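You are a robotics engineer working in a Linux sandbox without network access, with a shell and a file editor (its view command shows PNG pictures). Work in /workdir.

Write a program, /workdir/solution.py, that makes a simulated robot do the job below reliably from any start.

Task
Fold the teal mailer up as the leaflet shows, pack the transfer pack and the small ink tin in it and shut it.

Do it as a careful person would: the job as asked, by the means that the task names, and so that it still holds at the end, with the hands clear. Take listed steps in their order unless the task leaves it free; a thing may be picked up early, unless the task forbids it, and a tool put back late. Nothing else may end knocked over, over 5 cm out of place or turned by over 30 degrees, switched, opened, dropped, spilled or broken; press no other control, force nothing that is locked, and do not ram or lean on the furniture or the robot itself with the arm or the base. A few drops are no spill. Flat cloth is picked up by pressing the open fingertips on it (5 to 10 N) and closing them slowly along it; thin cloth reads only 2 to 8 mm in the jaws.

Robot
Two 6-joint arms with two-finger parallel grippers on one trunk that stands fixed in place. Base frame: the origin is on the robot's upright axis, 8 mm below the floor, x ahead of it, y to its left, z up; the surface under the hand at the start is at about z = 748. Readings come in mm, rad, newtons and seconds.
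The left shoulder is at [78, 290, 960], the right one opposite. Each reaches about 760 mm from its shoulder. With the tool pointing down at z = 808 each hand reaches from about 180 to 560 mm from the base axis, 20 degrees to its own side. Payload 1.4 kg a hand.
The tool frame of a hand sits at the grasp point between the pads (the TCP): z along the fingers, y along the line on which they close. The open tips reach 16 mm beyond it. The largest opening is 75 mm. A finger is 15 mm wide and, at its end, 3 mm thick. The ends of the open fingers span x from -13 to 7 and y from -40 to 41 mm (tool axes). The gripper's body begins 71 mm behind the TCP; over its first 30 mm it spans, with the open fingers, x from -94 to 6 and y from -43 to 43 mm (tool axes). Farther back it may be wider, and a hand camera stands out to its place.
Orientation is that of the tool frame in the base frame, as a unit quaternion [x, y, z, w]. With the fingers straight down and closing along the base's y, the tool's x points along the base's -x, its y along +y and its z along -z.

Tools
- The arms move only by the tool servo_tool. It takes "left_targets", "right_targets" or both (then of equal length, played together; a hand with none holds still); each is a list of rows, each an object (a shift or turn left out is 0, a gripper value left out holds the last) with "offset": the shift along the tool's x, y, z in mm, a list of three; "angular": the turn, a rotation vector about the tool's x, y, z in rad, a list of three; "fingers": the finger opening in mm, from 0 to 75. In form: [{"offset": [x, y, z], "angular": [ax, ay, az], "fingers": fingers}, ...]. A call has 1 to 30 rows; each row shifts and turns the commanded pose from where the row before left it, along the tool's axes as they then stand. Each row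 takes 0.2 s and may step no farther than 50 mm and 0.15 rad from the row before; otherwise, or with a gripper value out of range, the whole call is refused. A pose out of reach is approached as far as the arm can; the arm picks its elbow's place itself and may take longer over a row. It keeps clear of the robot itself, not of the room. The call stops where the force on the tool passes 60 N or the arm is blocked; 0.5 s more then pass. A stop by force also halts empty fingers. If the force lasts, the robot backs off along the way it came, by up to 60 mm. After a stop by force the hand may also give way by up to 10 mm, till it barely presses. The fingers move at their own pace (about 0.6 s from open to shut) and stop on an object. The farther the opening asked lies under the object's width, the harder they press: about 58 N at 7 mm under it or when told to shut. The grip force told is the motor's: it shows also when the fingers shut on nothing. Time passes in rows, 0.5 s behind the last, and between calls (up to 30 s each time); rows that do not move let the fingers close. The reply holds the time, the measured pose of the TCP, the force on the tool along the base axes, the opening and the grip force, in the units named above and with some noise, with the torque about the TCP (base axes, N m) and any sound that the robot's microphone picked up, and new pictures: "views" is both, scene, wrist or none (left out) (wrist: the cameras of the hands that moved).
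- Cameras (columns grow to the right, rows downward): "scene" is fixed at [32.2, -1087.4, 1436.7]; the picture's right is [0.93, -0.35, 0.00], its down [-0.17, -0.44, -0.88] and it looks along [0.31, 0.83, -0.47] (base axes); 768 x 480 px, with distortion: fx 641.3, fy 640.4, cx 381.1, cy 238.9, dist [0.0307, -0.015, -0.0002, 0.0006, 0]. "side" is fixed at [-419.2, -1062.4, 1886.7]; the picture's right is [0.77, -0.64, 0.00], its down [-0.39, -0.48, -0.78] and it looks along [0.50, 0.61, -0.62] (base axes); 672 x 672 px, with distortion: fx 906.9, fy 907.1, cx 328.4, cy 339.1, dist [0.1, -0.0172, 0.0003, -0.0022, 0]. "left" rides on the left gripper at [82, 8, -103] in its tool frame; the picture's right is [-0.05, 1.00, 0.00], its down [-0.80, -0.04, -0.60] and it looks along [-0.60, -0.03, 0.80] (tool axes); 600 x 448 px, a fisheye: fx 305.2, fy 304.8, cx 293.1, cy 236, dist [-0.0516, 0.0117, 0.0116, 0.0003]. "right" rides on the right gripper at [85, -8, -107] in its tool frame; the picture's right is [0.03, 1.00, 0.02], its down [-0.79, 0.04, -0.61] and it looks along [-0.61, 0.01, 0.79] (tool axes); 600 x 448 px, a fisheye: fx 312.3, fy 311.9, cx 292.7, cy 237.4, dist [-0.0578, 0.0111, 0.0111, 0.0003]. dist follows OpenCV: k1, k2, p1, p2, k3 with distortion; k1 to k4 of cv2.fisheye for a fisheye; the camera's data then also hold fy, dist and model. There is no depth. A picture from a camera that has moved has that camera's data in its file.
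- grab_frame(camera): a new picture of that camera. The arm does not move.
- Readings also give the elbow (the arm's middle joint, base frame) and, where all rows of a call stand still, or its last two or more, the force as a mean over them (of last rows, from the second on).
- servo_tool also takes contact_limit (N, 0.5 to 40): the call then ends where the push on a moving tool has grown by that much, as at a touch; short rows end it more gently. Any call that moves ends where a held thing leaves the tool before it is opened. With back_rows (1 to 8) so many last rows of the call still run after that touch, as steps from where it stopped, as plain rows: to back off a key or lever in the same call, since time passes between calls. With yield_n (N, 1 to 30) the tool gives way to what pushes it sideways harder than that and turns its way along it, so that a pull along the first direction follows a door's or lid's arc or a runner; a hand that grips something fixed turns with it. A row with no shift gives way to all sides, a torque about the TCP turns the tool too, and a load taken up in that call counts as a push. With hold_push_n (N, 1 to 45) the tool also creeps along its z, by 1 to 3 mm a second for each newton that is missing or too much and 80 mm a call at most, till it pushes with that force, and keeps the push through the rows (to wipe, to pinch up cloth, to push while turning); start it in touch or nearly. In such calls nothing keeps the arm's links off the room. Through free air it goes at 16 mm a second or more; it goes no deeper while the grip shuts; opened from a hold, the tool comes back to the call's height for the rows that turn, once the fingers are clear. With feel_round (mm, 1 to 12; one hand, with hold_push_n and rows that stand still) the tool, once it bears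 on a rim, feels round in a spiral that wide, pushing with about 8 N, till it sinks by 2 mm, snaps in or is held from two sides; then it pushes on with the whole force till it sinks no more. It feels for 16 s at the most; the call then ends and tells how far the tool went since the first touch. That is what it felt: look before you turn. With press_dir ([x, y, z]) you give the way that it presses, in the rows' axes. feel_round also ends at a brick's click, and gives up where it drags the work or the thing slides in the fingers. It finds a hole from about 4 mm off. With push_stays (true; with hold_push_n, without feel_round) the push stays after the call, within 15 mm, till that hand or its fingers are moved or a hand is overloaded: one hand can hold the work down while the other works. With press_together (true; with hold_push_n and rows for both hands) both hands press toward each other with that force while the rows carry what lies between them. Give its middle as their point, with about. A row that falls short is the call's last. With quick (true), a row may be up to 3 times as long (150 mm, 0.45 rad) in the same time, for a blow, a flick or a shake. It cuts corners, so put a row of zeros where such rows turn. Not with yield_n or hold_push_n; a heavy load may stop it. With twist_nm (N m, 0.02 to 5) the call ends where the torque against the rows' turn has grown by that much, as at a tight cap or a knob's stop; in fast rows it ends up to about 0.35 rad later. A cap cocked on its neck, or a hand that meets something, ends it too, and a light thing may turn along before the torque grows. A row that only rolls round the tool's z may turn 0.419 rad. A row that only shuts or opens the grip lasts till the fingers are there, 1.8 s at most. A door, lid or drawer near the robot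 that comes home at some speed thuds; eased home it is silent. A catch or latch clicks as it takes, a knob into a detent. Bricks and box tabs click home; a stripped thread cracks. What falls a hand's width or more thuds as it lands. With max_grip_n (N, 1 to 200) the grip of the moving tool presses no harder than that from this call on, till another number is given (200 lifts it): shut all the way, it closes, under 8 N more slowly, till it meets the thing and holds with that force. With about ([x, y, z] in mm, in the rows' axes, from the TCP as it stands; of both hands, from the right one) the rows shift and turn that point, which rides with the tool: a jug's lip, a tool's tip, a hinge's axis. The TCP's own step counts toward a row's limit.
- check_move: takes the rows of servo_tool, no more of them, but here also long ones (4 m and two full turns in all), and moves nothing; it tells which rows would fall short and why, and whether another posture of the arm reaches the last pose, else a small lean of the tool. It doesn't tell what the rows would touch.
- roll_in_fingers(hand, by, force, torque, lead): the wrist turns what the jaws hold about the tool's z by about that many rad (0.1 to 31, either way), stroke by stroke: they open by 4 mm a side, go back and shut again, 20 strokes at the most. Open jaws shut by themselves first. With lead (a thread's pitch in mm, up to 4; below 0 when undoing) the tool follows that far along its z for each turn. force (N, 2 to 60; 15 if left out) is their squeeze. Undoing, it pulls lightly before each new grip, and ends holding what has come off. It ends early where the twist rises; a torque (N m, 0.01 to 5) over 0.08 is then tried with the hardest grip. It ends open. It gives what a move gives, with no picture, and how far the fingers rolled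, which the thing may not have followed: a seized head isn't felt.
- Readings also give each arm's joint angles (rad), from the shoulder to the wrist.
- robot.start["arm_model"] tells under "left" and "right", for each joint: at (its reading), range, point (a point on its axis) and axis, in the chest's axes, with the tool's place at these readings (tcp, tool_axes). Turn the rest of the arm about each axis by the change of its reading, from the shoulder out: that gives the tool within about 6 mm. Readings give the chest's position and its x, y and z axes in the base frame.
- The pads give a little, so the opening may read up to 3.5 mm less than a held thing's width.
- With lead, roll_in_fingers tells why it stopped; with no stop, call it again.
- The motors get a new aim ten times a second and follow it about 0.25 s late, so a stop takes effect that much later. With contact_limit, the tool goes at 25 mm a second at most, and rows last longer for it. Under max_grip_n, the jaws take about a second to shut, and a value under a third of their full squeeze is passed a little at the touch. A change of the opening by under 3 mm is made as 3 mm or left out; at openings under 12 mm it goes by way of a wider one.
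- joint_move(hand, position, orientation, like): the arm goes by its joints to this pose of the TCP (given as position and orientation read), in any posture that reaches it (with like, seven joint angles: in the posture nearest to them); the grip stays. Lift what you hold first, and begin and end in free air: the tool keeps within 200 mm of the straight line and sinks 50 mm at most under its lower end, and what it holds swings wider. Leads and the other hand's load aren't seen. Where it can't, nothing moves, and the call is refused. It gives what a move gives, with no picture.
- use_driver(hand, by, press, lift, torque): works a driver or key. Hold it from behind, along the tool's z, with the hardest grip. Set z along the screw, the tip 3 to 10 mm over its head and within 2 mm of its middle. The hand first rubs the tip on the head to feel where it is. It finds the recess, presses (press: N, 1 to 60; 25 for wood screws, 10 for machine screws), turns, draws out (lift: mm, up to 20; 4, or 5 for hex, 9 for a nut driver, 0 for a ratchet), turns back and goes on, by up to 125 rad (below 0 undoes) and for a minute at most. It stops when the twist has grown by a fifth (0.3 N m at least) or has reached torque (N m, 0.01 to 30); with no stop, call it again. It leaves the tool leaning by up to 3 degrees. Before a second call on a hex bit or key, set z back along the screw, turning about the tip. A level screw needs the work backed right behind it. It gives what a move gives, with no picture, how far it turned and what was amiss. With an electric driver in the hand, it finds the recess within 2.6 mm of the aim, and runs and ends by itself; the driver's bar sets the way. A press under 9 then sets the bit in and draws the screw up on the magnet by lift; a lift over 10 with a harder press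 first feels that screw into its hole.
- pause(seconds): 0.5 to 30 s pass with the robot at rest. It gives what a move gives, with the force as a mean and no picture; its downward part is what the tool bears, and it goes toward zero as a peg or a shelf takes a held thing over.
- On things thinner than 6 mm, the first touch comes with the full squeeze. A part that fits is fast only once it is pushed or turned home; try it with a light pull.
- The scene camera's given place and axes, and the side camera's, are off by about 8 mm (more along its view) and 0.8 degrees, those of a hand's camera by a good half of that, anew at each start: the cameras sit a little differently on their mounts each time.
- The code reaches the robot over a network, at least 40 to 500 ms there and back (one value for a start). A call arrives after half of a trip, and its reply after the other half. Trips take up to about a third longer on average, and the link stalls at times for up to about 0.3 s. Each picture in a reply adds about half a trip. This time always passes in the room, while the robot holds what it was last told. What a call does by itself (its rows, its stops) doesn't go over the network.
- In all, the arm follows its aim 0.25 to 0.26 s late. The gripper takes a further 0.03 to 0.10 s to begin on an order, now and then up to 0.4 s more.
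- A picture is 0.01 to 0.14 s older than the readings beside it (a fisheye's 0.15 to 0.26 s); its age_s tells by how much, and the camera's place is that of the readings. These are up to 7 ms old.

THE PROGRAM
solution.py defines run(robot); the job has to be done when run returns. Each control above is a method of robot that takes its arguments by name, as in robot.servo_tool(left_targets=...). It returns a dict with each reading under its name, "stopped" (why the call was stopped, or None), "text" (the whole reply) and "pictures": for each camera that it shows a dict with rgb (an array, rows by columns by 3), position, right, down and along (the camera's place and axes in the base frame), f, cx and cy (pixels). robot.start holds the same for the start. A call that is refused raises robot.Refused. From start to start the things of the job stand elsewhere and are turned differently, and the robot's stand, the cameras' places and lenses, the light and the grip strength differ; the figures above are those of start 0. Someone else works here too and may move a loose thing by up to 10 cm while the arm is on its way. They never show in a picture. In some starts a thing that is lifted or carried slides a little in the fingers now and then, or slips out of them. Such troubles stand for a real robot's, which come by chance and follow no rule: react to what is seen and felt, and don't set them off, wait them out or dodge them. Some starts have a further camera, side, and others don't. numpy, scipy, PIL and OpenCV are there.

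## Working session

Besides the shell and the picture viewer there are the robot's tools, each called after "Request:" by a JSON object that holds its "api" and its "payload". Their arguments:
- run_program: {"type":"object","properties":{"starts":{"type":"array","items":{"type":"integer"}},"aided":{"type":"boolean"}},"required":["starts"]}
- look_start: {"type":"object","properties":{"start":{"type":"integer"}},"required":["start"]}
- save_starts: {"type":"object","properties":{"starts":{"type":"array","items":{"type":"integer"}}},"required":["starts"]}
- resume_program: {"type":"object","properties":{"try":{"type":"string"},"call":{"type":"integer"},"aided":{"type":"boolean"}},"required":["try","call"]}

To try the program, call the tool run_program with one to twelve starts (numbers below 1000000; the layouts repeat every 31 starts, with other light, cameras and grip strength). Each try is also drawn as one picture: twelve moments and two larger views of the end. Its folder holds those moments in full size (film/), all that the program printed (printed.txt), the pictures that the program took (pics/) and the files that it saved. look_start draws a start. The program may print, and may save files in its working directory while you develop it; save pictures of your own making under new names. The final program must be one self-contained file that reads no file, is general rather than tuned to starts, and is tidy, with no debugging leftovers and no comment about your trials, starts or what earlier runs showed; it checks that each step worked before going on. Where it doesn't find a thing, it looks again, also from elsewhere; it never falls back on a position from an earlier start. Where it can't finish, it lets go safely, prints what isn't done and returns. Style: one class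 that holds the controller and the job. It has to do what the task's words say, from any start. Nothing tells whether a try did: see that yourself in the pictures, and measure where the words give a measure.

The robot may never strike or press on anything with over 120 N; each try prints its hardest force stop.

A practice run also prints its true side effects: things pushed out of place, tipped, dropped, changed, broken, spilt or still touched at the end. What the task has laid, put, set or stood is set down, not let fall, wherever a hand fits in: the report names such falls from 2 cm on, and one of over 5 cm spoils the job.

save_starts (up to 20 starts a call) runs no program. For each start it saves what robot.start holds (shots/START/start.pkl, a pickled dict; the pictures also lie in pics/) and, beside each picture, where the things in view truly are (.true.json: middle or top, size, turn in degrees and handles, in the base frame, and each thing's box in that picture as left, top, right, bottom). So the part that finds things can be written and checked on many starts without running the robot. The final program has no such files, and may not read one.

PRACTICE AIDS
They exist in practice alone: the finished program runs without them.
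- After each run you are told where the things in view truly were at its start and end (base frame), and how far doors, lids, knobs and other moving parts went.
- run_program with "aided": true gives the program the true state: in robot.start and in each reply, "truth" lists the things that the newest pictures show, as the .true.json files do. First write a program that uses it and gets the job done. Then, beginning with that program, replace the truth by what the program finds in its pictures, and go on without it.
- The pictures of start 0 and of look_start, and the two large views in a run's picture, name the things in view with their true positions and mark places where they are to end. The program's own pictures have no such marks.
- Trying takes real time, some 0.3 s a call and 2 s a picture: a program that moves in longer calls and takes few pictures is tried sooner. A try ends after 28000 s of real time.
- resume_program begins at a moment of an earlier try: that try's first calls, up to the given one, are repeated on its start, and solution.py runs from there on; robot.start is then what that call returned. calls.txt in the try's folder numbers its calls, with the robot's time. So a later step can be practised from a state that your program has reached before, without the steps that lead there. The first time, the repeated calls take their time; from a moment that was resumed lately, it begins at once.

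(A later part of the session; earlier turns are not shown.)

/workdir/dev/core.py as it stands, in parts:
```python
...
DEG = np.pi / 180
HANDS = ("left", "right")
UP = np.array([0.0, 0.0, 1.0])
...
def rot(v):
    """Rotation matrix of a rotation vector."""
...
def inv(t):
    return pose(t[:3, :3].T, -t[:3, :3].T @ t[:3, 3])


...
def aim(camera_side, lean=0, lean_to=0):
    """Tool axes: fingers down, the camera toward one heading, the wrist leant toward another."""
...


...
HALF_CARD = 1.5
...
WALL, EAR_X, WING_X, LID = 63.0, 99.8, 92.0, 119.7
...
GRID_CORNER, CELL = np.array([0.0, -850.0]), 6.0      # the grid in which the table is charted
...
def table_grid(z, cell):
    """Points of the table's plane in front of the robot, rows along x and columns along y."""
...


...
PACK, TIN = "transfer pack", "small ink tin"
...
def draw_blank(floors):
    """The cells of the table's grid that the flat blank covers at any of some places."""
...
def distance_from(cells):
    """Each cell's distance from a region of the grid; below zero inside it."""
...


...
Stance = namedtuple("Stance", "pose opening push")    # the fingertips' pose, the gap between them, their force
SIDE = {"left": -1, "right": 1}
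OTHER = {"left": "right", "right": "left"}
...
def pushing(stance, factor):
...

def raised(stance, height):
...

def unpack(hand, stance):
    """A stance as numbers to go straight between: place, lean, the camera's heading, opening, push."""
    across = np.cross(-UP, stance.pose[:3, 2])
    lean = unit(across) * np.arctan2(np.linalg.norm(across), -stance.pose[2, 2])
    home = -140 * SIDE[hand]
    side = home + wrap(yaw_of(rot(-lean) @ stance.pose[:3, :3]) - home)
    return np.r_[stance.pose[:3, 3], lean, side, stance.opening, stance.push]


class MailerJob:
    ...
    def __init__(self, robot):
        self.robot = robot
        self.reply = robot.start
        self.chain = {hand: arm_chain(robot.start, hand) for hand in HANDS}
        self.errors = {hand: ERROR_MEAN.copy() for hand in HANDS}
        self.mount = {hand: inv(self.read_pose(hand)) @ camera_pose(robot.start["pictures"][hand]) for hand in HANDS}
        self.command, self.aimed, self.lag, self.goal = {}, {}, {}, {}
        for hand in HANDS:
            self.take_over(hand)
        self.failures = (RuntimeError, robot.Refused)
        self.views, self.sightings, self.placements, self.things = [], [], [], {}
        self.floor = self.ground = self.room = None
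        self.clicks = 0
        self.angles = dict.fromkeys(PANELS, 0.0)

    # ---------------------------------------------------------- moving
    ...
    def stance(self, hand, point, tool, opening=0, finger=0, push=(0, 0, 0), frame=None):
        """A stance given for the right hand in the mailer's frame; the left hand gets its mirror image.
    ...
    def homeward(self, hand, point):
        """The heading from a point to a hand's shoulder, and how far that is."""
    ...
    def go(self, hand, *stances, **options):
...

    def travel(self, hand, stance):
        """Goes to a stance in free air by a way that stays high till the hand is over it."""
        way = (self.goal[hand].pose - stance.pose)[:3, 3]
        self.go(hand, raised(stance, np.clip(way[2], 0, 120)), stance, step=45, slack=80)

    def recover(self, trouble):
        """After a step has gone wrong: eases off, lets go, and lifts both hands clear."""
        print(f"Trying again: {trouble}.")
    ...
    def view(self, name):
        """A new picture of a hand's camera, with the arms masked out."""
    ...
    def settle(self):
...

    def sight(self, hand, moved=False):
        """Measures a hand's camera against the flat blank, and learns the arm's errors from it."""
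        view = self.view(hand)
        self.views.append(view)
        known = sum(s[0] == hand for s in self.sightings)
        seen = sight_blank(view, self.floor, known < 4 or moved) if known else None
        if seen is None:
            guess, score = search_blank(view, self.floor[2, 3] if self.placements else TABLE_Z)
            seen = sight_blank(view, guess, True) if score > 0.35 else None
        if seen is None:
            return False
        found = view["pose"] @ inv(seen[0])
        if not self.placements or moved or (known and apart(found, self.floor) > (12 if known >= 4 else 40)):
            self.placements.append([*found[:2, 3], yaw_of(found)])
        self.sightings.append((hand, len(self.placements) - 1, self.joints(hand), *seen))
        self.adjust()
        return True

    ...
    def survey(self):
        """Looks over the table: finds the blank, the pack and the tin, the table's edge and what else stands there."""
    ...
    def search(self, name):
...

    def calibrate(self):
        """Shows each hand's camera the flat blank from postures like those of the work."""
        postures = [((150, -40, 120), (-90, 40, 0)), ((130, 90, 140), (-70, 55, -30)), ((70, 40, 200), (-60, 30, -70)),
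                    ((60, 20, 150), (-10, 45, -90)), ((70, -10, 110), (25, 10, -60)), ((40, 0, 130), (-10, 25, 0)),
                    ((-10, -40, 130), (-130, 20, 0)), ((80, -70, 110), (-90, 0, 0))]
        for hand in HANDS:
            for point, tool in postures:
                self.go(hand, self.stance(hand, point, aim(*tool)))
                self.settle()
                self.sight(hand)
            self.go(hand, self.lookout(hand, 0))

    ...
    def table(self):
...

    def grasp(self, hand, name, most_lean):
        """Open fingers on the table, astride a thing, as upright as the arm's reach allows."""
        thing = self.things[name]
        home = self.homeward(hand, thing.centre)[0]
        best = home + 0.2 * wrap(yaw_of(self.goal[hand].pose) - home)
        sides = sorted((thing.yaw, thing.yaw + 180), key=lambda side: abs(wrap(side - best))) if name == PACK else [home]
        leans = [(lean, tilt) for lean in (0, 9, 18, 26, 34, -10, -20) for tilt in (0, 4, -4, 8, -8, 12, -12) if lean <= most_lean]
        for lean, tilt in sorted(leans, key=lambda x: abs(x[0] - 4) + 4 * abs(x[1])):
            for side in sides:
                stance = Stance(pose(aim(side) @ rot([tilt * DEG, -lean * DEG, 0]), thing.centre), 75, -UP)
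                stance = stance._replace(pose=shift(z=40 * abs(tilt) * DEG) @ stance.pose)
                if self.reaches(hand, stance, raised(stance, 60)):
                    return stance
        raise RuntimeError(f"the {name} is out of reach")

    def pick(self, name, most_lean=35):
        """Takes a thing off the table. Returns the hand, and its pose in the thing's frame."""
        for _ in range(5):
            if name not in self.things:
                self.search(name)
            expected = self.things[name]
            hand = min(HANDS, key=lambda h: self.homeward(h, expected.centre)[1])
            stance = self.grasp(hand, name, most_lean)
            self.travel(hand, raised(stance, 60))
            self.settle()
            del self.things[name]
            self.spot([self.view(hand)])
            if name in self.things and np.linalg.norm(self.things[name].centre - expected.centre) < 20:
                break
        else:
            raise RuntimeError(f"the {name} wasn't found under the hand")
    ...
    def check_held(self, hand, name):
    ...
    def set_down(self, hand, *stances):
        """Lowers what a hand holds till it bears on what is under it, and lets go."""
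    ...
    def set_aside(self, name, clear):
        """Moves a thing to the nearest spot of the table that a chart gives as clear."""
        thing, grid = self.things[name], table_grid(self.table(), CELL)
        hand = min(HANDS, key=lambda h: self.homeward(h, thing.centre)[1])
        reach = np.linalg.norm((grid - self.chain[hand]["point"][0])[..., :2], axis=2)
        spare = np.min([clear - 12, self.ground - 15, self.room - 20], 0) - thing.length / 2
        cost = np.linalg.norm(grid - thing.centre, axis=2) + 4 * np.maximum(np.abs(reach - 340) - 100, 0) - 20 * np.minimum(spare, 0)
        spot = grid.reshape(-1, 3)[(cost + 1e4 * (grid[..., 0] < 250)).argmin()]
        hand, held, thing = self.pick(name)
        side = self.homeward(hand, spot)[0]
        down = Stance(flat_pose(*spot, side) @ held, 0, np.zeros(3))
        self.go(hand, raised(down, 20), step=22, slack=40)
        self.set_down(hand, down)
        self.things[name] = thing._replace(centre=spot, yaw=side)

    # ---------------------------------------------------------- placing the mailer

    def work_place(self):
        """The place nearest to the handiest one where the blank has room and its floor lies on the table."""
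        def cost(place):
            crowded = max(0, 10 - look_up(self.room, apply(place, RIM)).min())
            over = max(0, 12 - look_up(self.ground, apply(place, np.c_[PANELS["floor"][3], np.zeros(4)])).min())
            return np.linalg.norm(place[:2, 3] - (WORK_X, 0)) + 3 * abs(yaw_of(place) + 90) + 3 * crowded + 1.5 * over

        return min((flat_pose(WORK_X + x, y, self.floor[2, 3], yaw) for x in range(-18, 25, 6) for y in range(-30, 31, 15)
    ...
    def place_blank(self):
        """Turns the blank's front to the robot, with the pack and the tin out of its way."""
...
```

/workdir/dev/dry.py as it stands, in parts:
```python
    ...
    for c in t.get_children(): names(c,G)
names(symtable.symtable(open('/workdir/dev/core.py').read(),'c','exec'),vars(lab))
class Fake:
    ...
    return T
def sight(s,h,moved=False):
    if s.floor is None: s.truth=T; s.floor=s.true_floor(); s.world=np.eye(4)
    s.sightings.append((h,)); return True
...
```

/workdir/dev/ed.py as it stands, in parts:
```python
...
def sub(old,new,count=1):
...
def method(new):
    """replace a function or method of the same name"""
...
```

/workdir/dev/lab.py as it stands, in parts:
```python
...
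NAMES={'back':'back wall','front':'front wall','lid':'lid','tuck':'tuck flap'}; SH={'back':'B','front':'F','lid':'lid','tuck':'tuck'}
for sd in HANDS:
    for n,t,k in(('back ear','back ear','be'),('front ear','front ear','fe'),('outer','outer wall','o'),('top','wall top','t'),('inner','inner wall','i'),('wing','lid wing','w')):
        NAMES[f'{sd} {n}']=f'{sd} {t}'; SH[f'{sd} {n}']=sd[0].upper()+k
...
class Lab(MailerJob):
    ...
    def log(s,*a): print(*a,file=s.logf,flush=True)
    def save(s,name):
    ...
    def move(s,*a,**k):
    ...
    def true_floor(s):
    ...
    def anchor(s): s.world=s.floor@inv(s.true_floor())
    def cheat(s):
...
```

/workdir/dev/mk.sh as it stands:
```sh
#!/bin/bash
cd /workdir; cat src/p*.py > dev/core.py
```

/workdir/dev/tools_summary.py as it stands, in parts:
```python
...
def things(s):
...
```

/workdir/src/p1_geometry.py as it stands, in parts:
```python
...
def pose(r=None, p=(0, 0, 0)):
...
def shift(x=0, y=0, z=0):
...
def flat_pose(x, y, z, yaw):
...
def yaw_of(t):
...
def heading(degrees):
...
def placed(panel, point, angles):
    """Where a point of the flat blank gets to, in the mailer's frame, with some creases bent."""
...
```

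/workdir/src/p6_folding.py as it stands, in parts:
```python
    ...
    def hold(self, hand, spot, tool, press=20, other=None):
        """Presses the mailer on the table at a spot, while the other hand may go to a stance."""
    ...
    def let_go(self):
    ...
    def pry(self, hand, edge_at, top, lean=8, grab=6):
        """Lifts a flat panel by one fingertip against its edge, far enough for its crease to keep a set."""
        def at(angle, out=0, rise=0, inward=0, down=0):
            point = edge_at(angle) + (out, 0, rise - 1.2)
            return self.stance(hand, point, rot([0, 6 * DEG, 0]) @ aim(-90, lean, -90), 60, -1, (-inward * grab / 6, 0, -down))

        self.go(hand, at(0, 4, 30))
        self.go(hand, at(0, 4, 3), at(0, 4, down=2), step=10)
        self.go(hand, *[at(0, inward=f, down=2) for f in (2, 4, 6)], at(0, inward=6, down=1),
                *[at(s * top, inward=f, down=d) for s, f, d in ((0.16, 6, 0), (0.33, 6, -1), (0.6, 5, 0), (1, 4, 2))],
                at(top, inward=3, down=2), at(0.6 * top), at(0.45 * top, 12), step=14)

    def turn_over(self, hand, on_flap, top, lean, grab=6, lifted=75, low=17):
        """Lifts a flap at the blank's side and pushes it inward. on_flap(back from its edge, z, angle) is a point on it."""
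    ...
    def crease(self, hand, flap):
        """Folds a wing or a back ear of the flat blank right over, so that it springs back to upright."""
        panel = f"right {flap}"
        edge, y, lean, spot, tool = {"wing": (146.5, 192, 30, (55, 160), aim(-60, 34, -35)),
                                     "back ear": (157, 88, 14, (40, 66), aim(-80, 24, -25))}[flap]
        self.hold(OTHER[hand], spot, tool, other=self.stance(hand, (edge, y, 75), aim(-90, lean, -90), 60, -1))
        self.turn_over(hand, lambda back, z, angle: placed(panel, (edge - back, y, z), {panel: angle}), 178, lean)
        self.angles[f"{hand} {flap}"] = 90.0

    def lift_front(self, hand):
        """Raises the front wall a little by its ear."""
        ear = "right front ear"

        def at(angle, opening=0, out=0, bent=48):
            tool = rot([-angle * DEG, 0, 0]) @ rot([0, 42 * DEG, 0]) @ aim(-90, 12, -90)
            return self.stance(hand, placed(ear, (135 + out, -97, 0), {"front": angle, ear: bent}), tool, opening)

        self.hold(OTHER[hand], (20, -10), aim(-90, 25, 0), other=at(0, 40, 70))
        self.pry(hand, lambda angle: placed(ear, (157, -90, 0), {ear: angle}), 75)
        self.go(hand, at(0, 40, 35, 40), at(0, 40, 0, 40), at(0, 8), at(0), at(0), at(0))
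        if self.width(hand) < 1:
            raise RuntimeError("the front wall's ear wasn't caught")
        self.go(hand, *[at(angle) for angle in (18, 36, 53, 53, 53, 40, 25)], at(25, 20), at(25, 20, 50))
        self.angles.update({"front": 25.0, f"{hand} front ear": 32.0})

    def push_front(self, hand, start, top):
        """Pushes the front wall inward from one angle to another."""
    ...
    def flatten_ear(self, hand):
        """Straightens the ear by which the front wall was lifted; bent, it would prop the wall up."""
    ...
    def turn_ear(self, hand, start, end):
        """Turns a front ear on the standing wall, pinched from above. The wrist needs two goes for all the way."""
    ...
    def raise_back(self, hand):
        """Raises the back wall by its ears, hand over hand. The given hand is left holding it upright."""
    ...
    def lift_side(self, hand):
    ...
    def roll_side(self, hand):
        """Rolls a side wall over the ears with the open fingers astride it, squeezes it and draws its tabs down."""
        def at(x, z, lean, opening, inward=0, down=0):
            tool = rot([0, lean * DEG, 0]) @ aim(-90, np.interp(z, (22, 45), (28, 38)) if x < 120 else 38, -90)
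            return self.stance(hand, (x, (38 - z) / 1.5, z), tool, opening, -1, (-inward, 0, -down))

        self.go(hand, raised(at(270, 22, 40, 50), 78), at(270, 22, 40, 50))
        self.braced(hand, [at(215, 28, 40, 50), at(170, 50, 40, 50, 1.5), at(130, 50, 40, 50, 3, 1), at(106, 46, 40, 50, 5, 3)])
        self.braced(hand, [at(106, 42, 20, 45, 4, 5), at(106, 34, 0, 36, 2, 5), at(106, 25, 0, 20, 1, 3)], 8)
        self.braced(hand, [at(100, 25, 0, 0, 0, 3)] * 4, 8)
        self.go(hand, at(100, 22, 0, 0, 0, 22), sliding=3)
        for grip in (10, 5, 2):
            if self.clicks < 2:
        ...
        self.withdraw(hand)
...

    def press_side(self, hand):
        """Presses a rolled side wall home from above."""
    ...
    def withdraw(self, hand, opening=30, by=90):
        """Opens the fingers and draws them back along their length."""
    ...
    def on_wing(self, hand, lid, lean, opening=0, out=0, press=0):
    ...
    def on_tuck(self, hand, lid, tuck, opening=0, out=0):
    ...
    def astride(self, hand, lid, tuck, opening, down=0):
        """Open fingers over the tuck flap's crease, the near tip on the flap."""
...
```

View /workdir/v/b.png

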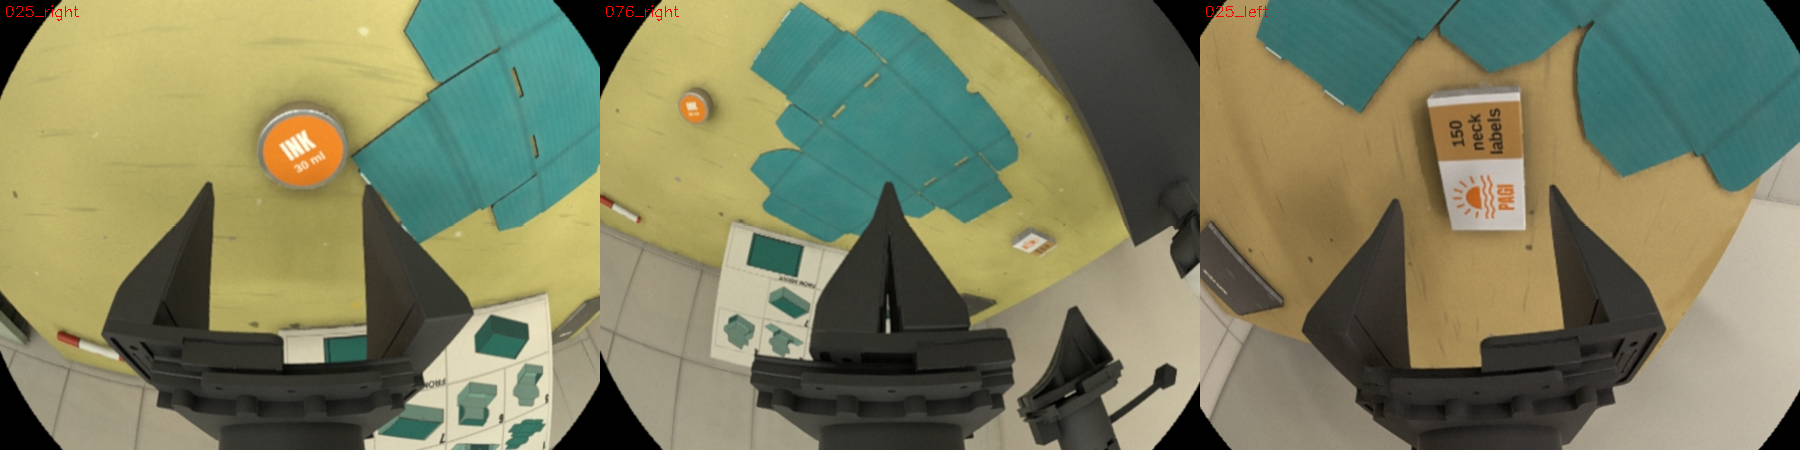

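```bash
cd /workdir && cat > /tmp/e.py <<'E'
import sys; sys.path.insert(0,'/workdir/dev')
from ed import *
method('''
    def travel(self, hand, stance):
        """Goes to a stance in free air by a way that stays high till the hand is nearly over it."""
        home, reach = self.homeward(hand, stance.pose[:3, 3])
        over = max(0, reach - 440) * heading(home) + np.clip((self.goal[hand].pose - stance.pose)[2, 3], 0, 120) * UP
        self.go(hand, *[moved(stance, over)][:int(over[2] > 20)], stance, step=45, slack=120)
''')
sub('''def unpack(''','''def moved(stance, by):
    return stance._replace(pose=shift(*by) @ stance.pose)


def unpack(''')
sub("def sight(self, hand, moved=False)","def sight(self, hand, anew=False)"); sub("known < 4 or moved","known < 4 or anew"); sub("self.placements or moved or","self.placements or anew or")
sub('''    def calibrate(self):''','''    def overview(self, hand):
        return self.stance(hand, (150, -20, 175), aim(-65, 12, -60))

    def look(self, *hands, **loose):
        """Measures the mailer from above with one hand's camera, or with both after letting go of it."""
        if not hands:
            self.let_go()
        self.move({hand: [self.overview(hand)] for hand in hands or HANDS}, 45, slack=40)
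        self.settle()
        self.measure([self.view(hand) for hand in hands or HANDS])

    def calibrate(self):''')
sub('''    # ---------------------------------------------------------- placing the mailer
''','''    def nearer_hand(self, name):
        if name not in self.things:
            self.search(name)
        return min(HANDS, key=lambda hand: self.homeward(hand, self.things[name].centre)[1])

    def put_in(self, name, x, aside):
        """Sets a thing down in the open box at a place along its width, coming down a little aside of that."""
        def at(x, y, z):
            frame = self.floor @ flat_pose(x, y, z + HALF_CARD, 90 - 90 * SIDE[hand])
            return Stance(frame @ held, 0, np.zeros(3))

        if self.homeward(self.nearer_hand(name), self.things[name].centre)[1] > 490:
            self.set_aside(name, distance_from(draw_blank([self.floor])))
        hand, held, _ = self.pick(name, upright=True)
        self.go(hand, raised(self.goal[hand], 30), at(190 * SIDE[hand], -25, 78), at(x + aside, -15, 78), step=25, slack=60)
        self.check_held(hand, name)
        self.set_down(hand, at(x + aside, 1, 70), at(x + aside, 1, 8), at(x, 1, 4), at(x, 1, 0))

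    # ---------------------------------------------------------- placing the mailer
''')
sub('''            if name not in self.things:
                self.search(name)
            expected = self.things[name]
            hand = min(HANDS, key=lambda h: self.homeward(h, expected.centre)[1])
''','''            hand, expected = self.nearer_hand(name), self.things[name]
''')
sub('''        thing, grid = self.things[name], table_grid(self.table(), CELL)
        hand = min(HANDS, key=lambda h: self.homeward(h, thing.centre)[1])
''','''        hand, thing, grid = self.nearer_hand(name), self.things[name], table_grid(self.table(), CELL)
''')
sub("def pick(self, name, most_lean=35)","def pick(self, name, upright=False)"); sub("name, most_lean)","name, upright)",0)
sub('''        leans = [(lean, tilt) for lean in (0, 9, 18, 26, 34, -10, -20) for tilt in (0, 4, -4, 8, -8, 12, -12) if lean <= most_lean]
''','''        leans = [(lean, tilt) for lean in (0, 9, 18, 26, 34, -10, -20) for tilt in (0, 3, -3, 7, -7, 11, -11)
                 if not upright or (0 <= lean <= 18 and abs(tilt) <= 3)]
''')
sub('''aim(-90, lean, -90), 60, -1))
        self.turn_over(''','''aim(-90, lean, -90), 60, -1))
        self.look(hand)
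        self.turn_over(''')
sub(", other=self.stance(hand, (edge, y, 75), aim(-90, lean, -90), 60, -1))",", other=self.overview(hand))")
sub("other=at(0, 40, 70))\n","other=self.overview(hand))\n        self.look(hand)\n")
sub("        self.go(hand, at(0, 4, 30))\n","        self.travel(hand, at(0, 4, 30))\n")
sub('''        self.go(hand, raised(at(270, 22, 40, 50), 78), at(270, 22, 40, 50))
''','''        self.clicks = 0
        self.go(hand, raised(at(270, 22, 40, 50), 78), at(270, 22, 40, 50))
''')
open('/workdir/src/p6_folding.py','a').write('''
    def steady(self, hand):
        """Holds the box down by the top of a side wall, leaning out of the lid's way."""
        top = self.stance(hand, (101, -25, WALL + 4), rot([0, 30 * DEG, 0]) @ aim(-90, 15, -90), push=-UP)
        self.go(hand, moved(raised(top, 60), 35 * SIDE[hand] * self.floor[:3, 0]), raised(top, 10))
        self.go(hand, pushing(top, 0), pushing(top, 16), step=12)

    def crease_tuck(self, hand):
        """Bends the tuck flap, pinched by one hand, after the other has brought the lid up by its wing."""
        def wing(lid, *more, **named):
            return self.on_wing(helper, lid, 15 + lid - start, *more, **named)

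        helper, start = OTHER[hand], self.angles["lid"]
        self.go(helper, wing(start, 50, 60), *[wing(start, opening) for opening in (50, 8, 0, 0, 0)])
        self.go(helper, *[wing(lid, press=4) for lid in np.linspace(start, 28, 6)], wing(16, press=2))
        self.angles["lid"] = 14
        self.go(hand, self.stance(hand, (150, 20, 250), aim(0, 32, 0), 50), self.on_tuck(hand, 14, 0, 50, 65))
        self.go(hand, *[self.on_tuck(hand, 14, 0, opening) for opening in (50, 8, 0, 0, 0)])
        self.withdraw(helper, 20, 50)
        self.steady(helper)
        self.go(hand, *[self.on_tuck(hand, *angles) for angles in ((12, 20), (6, 45), (0, 70), (-15, 100), (-15, 100),
                                                                   (0, 70), (18, 54), (28, 50), (15, 50))])
        self.angles.update(lid=6, tuck=49)
        self.go(hand, self.on_tuck(hand, 15, 50, 30), self.on_tuck(hand, 15, 50, 30, 60))

    def tuck_in(self, hand):
        """Folds the tuck flap right under between the open fingers, and swings it down behind the front wall."""
        def at(*more):
            return self.astride(hand, *more)

        start = at(self.angles["lid"], self.angles["tuck"], 66)
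        self.go(hand, raised(self.goal[hand], 30), raised(start, 22))
        self.settle()
        self.measure([self.view(hand)])
        self.go(hand, start, at(11, 75, 66, 2.5), at(16, 100, 60, 4.5), at(18, 115, 56, 5),
                at(20, 122, 40, 5), at(20, 128, 31, 4), at(20, 128, 31, 3), step=10, sliding=2)
        self.angles.update(lid=73, tuck=120)
        self.go(hand, *[at(lid, 128, 31, 2) for lid in (40, 58, 73)], sliding=2)

    def press_lid(self, hand):
        def at(lid, lean, opening, down=0):
            tool = rot([lean * DEG, 0, 0]) @ aim(0, 25, 0)
            return self.stance(hand, placed("lid", (20, 222, -2), {"back": 90, "lid": lid}) - 3 * tool[:, 2], tool, opening, -1, -down * UP)

        self.go(hand, at(76, 20, 40, 1), at(78, 5, 50, 1), *[at(90, 5, 50, down) for down in (2, 6, 12, 12, 0)],
                raised(at(90, 5, 50), 50), step=10, sliding=2)
        self.angles.update(lid=90, tuck=90)
''')
E
python3 /tmp/e.py; sed -i 's/def sight(s,h,moved=False)/def sight(s,h,anew=False)/' dev/dry.py; cat >> dev/lab.py <<'E'
def truth_line(s):
    a=' '.join(f"{SH[k]}={s.truth['teal mailer '+n]['now']:.0f}" for k,n in NAMES.items() if 'teal mailer '+n in s.truth and abs(s.truth['teal mailer '+n]['now']-s.last.get(k,0))>2.6 and not s.last.update({k:s.truth['teal mailer '+n]['now']}))
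    d=inv(s.floor)@s.world@s.true_floor(); return f"{a} | box{d[:2,3].round().astype(int)} yaw{yaw_of(d):.0f} "
def cheat_measure(s,views,*a,**k):
    s.log([f.name for f in traceback.extract_stack() if f.name not in('look','cheat_measure','g')][-1],s.calls,truth_line(s)); s.cheat()
E
cat > solution.py <<'E'
import sys; sys.path.insert(0,'/workdir/dev')
from lab import *
if not hasattr(Lab,'measure'): Lab.measure=cheat_measure
@guarded
def run(robot):
    R,L='right','left'
    s=Lab(robot); s.survey(); s.place_blank(); s.calibrate(); s.anchor(); s.log(s.floor[:3,3],yaw_of(s.floor)); s.save('flat')
    for h in HANDS: s.crease(h,'wing'); s.look()
    s.lift_front(R); s.look(); s.hold(L,(35,25),aim(-70,36,-5)); s.push_front(R,22,95); s.look(R); s.flatten_ear(R); s.look(R); s.push_front(R,35,178); s.look(); s.save('front')
    for h in HANDS: s.turn_ear(h,-41,43); s.look(h); s.turn_ear(h,18,162); s.look()
    for h in HANDS: s.crease(h,'back ear'); s.look()
    s.save('ears')
    s.raise_back(L); s.look(R); s.lift_side(R); s.look(R); s.roll_side(R); s.look(R); s.press_side(R); s.withdraw(L); s.look(); s.save('one')
    s.hold(R,(58,5),aim(-90,30,-90)); s.look(L); s.lift_side(L); s.look(L); s.roll_side(L); s.look(); s.press_side(L); s.look(); s.log(s.floor[:3,3],yaw_of(s.floor)); s.save('open')
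    s.put_in(PACK,-30,0); s.look(); s.put_in(TIN,52,6); s.look(); s.save('packed')
    s.crease_tuck(L); s.tuck_in(L); s.press_lid(L); s.look()
E
python3 dev/dry.py 5 20
```

```text
5 lift_front:1187 SHELF
push_front>bend>braced:1123 card 5 right cam right front ear
look>let_go:1111 card 2 left cam left front ear
crease>hold:1106 card 1 left rail left back ear
crease>turn_over>bend>braced:1123 card 1 left rail left back ear
crease>turn_over>unbend>braced:1123 card 1 left rail left back ear
look>let_go:1111 card 1 left rail left back ear
raise_back>lay_lid_back:1248 card -14 left rail tuck
raise_back>lay_lid_back:1248 card -25 right rail tuck
roll_side>braced:1123 card 5 right rail right wing
roll_side:1284 card 1 right rail right wing
roll_side>withdraw:1300 card 1 right rail right wing
roll_side>withdraw:1301 card 1 right rail right wing
hold:1105 card 1 right rail right wing
hold:1106 card 1 right rail right wing
lift_side>turn_over>bend>braced:1123 card 1 right rail right wing
lift_side>turn_over>unbend>braced:1123 card 1 right rail right wing
roll_side>braced:1123 card 1 right rail right wing
roll_side:1284 card 1 left rail left wing
roll_side>withdraw:1300 card 1 left rail left wing
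roll_side>withdraw:1301 card 1 left rail left wing
look>let_go:1111 card 1 right rail right wing
put_in:1034 arms 0 wrist rail
put_in>set_down:1001 arms 1 wrist rail
put_in>set_down:1004 arms -2 wrist rail
look:909 arms 9 wrist rail
put_in>set_down:1004 arms 21 rail wrist
tuck_in:1354 card -4 left rail tuck
20 ROW TOO LONG left {'offset': [-47.09678891395782, 32.5900991784613, 15.704173294265239], 'angular': [-0.02309627993905337, -0.07650801565445589, -0.08594834912987409], 'fingers': 75.0}
dry done
```

```bash
cd /workdir && ls && ls src dev && wc -l src/*.py dev/*.py
```

```text
L
dev
pics
runs
shots
solution.py
src
start0
v
dev:
__pycache__
base.py
c1.py
c2.py
c3.py
c4.py
c5.py
c6.py
cam.py
chk.py
core.py
dry.py
ed.py
exp.py
fit0.py
kin.py
lab.py
m1.py
mk.sh
mont.py
r1.py
r2.py
r3.py
r4.py
r5.py
r6.py
r7.py
t1.py
t2.py
t3.py
t4.py
t5.py
tools_summary.py
x_crank.py
x_ear.py
x_front.py
x_front2.py
x_pry.py
x_zfold.py

src:
p1_geometry.py
p2a_vision.py
p2b_strokes.py
p3_motion.py
p4_seeing.py
p5_placing.py
p6_folding.py
   262 src/p1_geometry.py
   294 src/p2a_vision.py
    51 src/p2b_strokes.py
   189 src/p3_motion.py
   127 src/p4_seeing.py
   174 src/p5_placing.py
   269 src/p6_folding.py
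    29 dev/base.py
    11 dev/c1.py
    27 dev/c2.py
    28 dev/c3.py
    16 dev/c4.py
    28 dev/c5.py
    10 dev/c6.py
    31 dev/cam.py
    35 dev/chk.py
  1366 dev/core.py
    80 dev/dry.py
    11 dev/ed.py
    49 dev/exp.py
    61 dev/fit0.py
    52 dev/kin.py
    99 dev/lab.py
    19 dev/m1.py
     6 dev/mont.py
     9 dev/r1.py
     9 dev/r2.py
    12 dev/r3.py
    16 dev/r4.py
     9 dev/r5.py
    19 dev/r6.py
    12 dev/r7.py
    37 dev/t1.py
    10 dev/t2.py
    17 dev/t3.py
    31 dev/t4.py
     8 dev/t5.py
    12 dev/tools_summary.py
    30 dev/x_crank.py
    22 dev/x_ear.py
    26 dev/x_front.py
    14 dev/x_front2.py
    13 dev/x_pry.py
    13 dev/x_zfold.py
  3643 total
```

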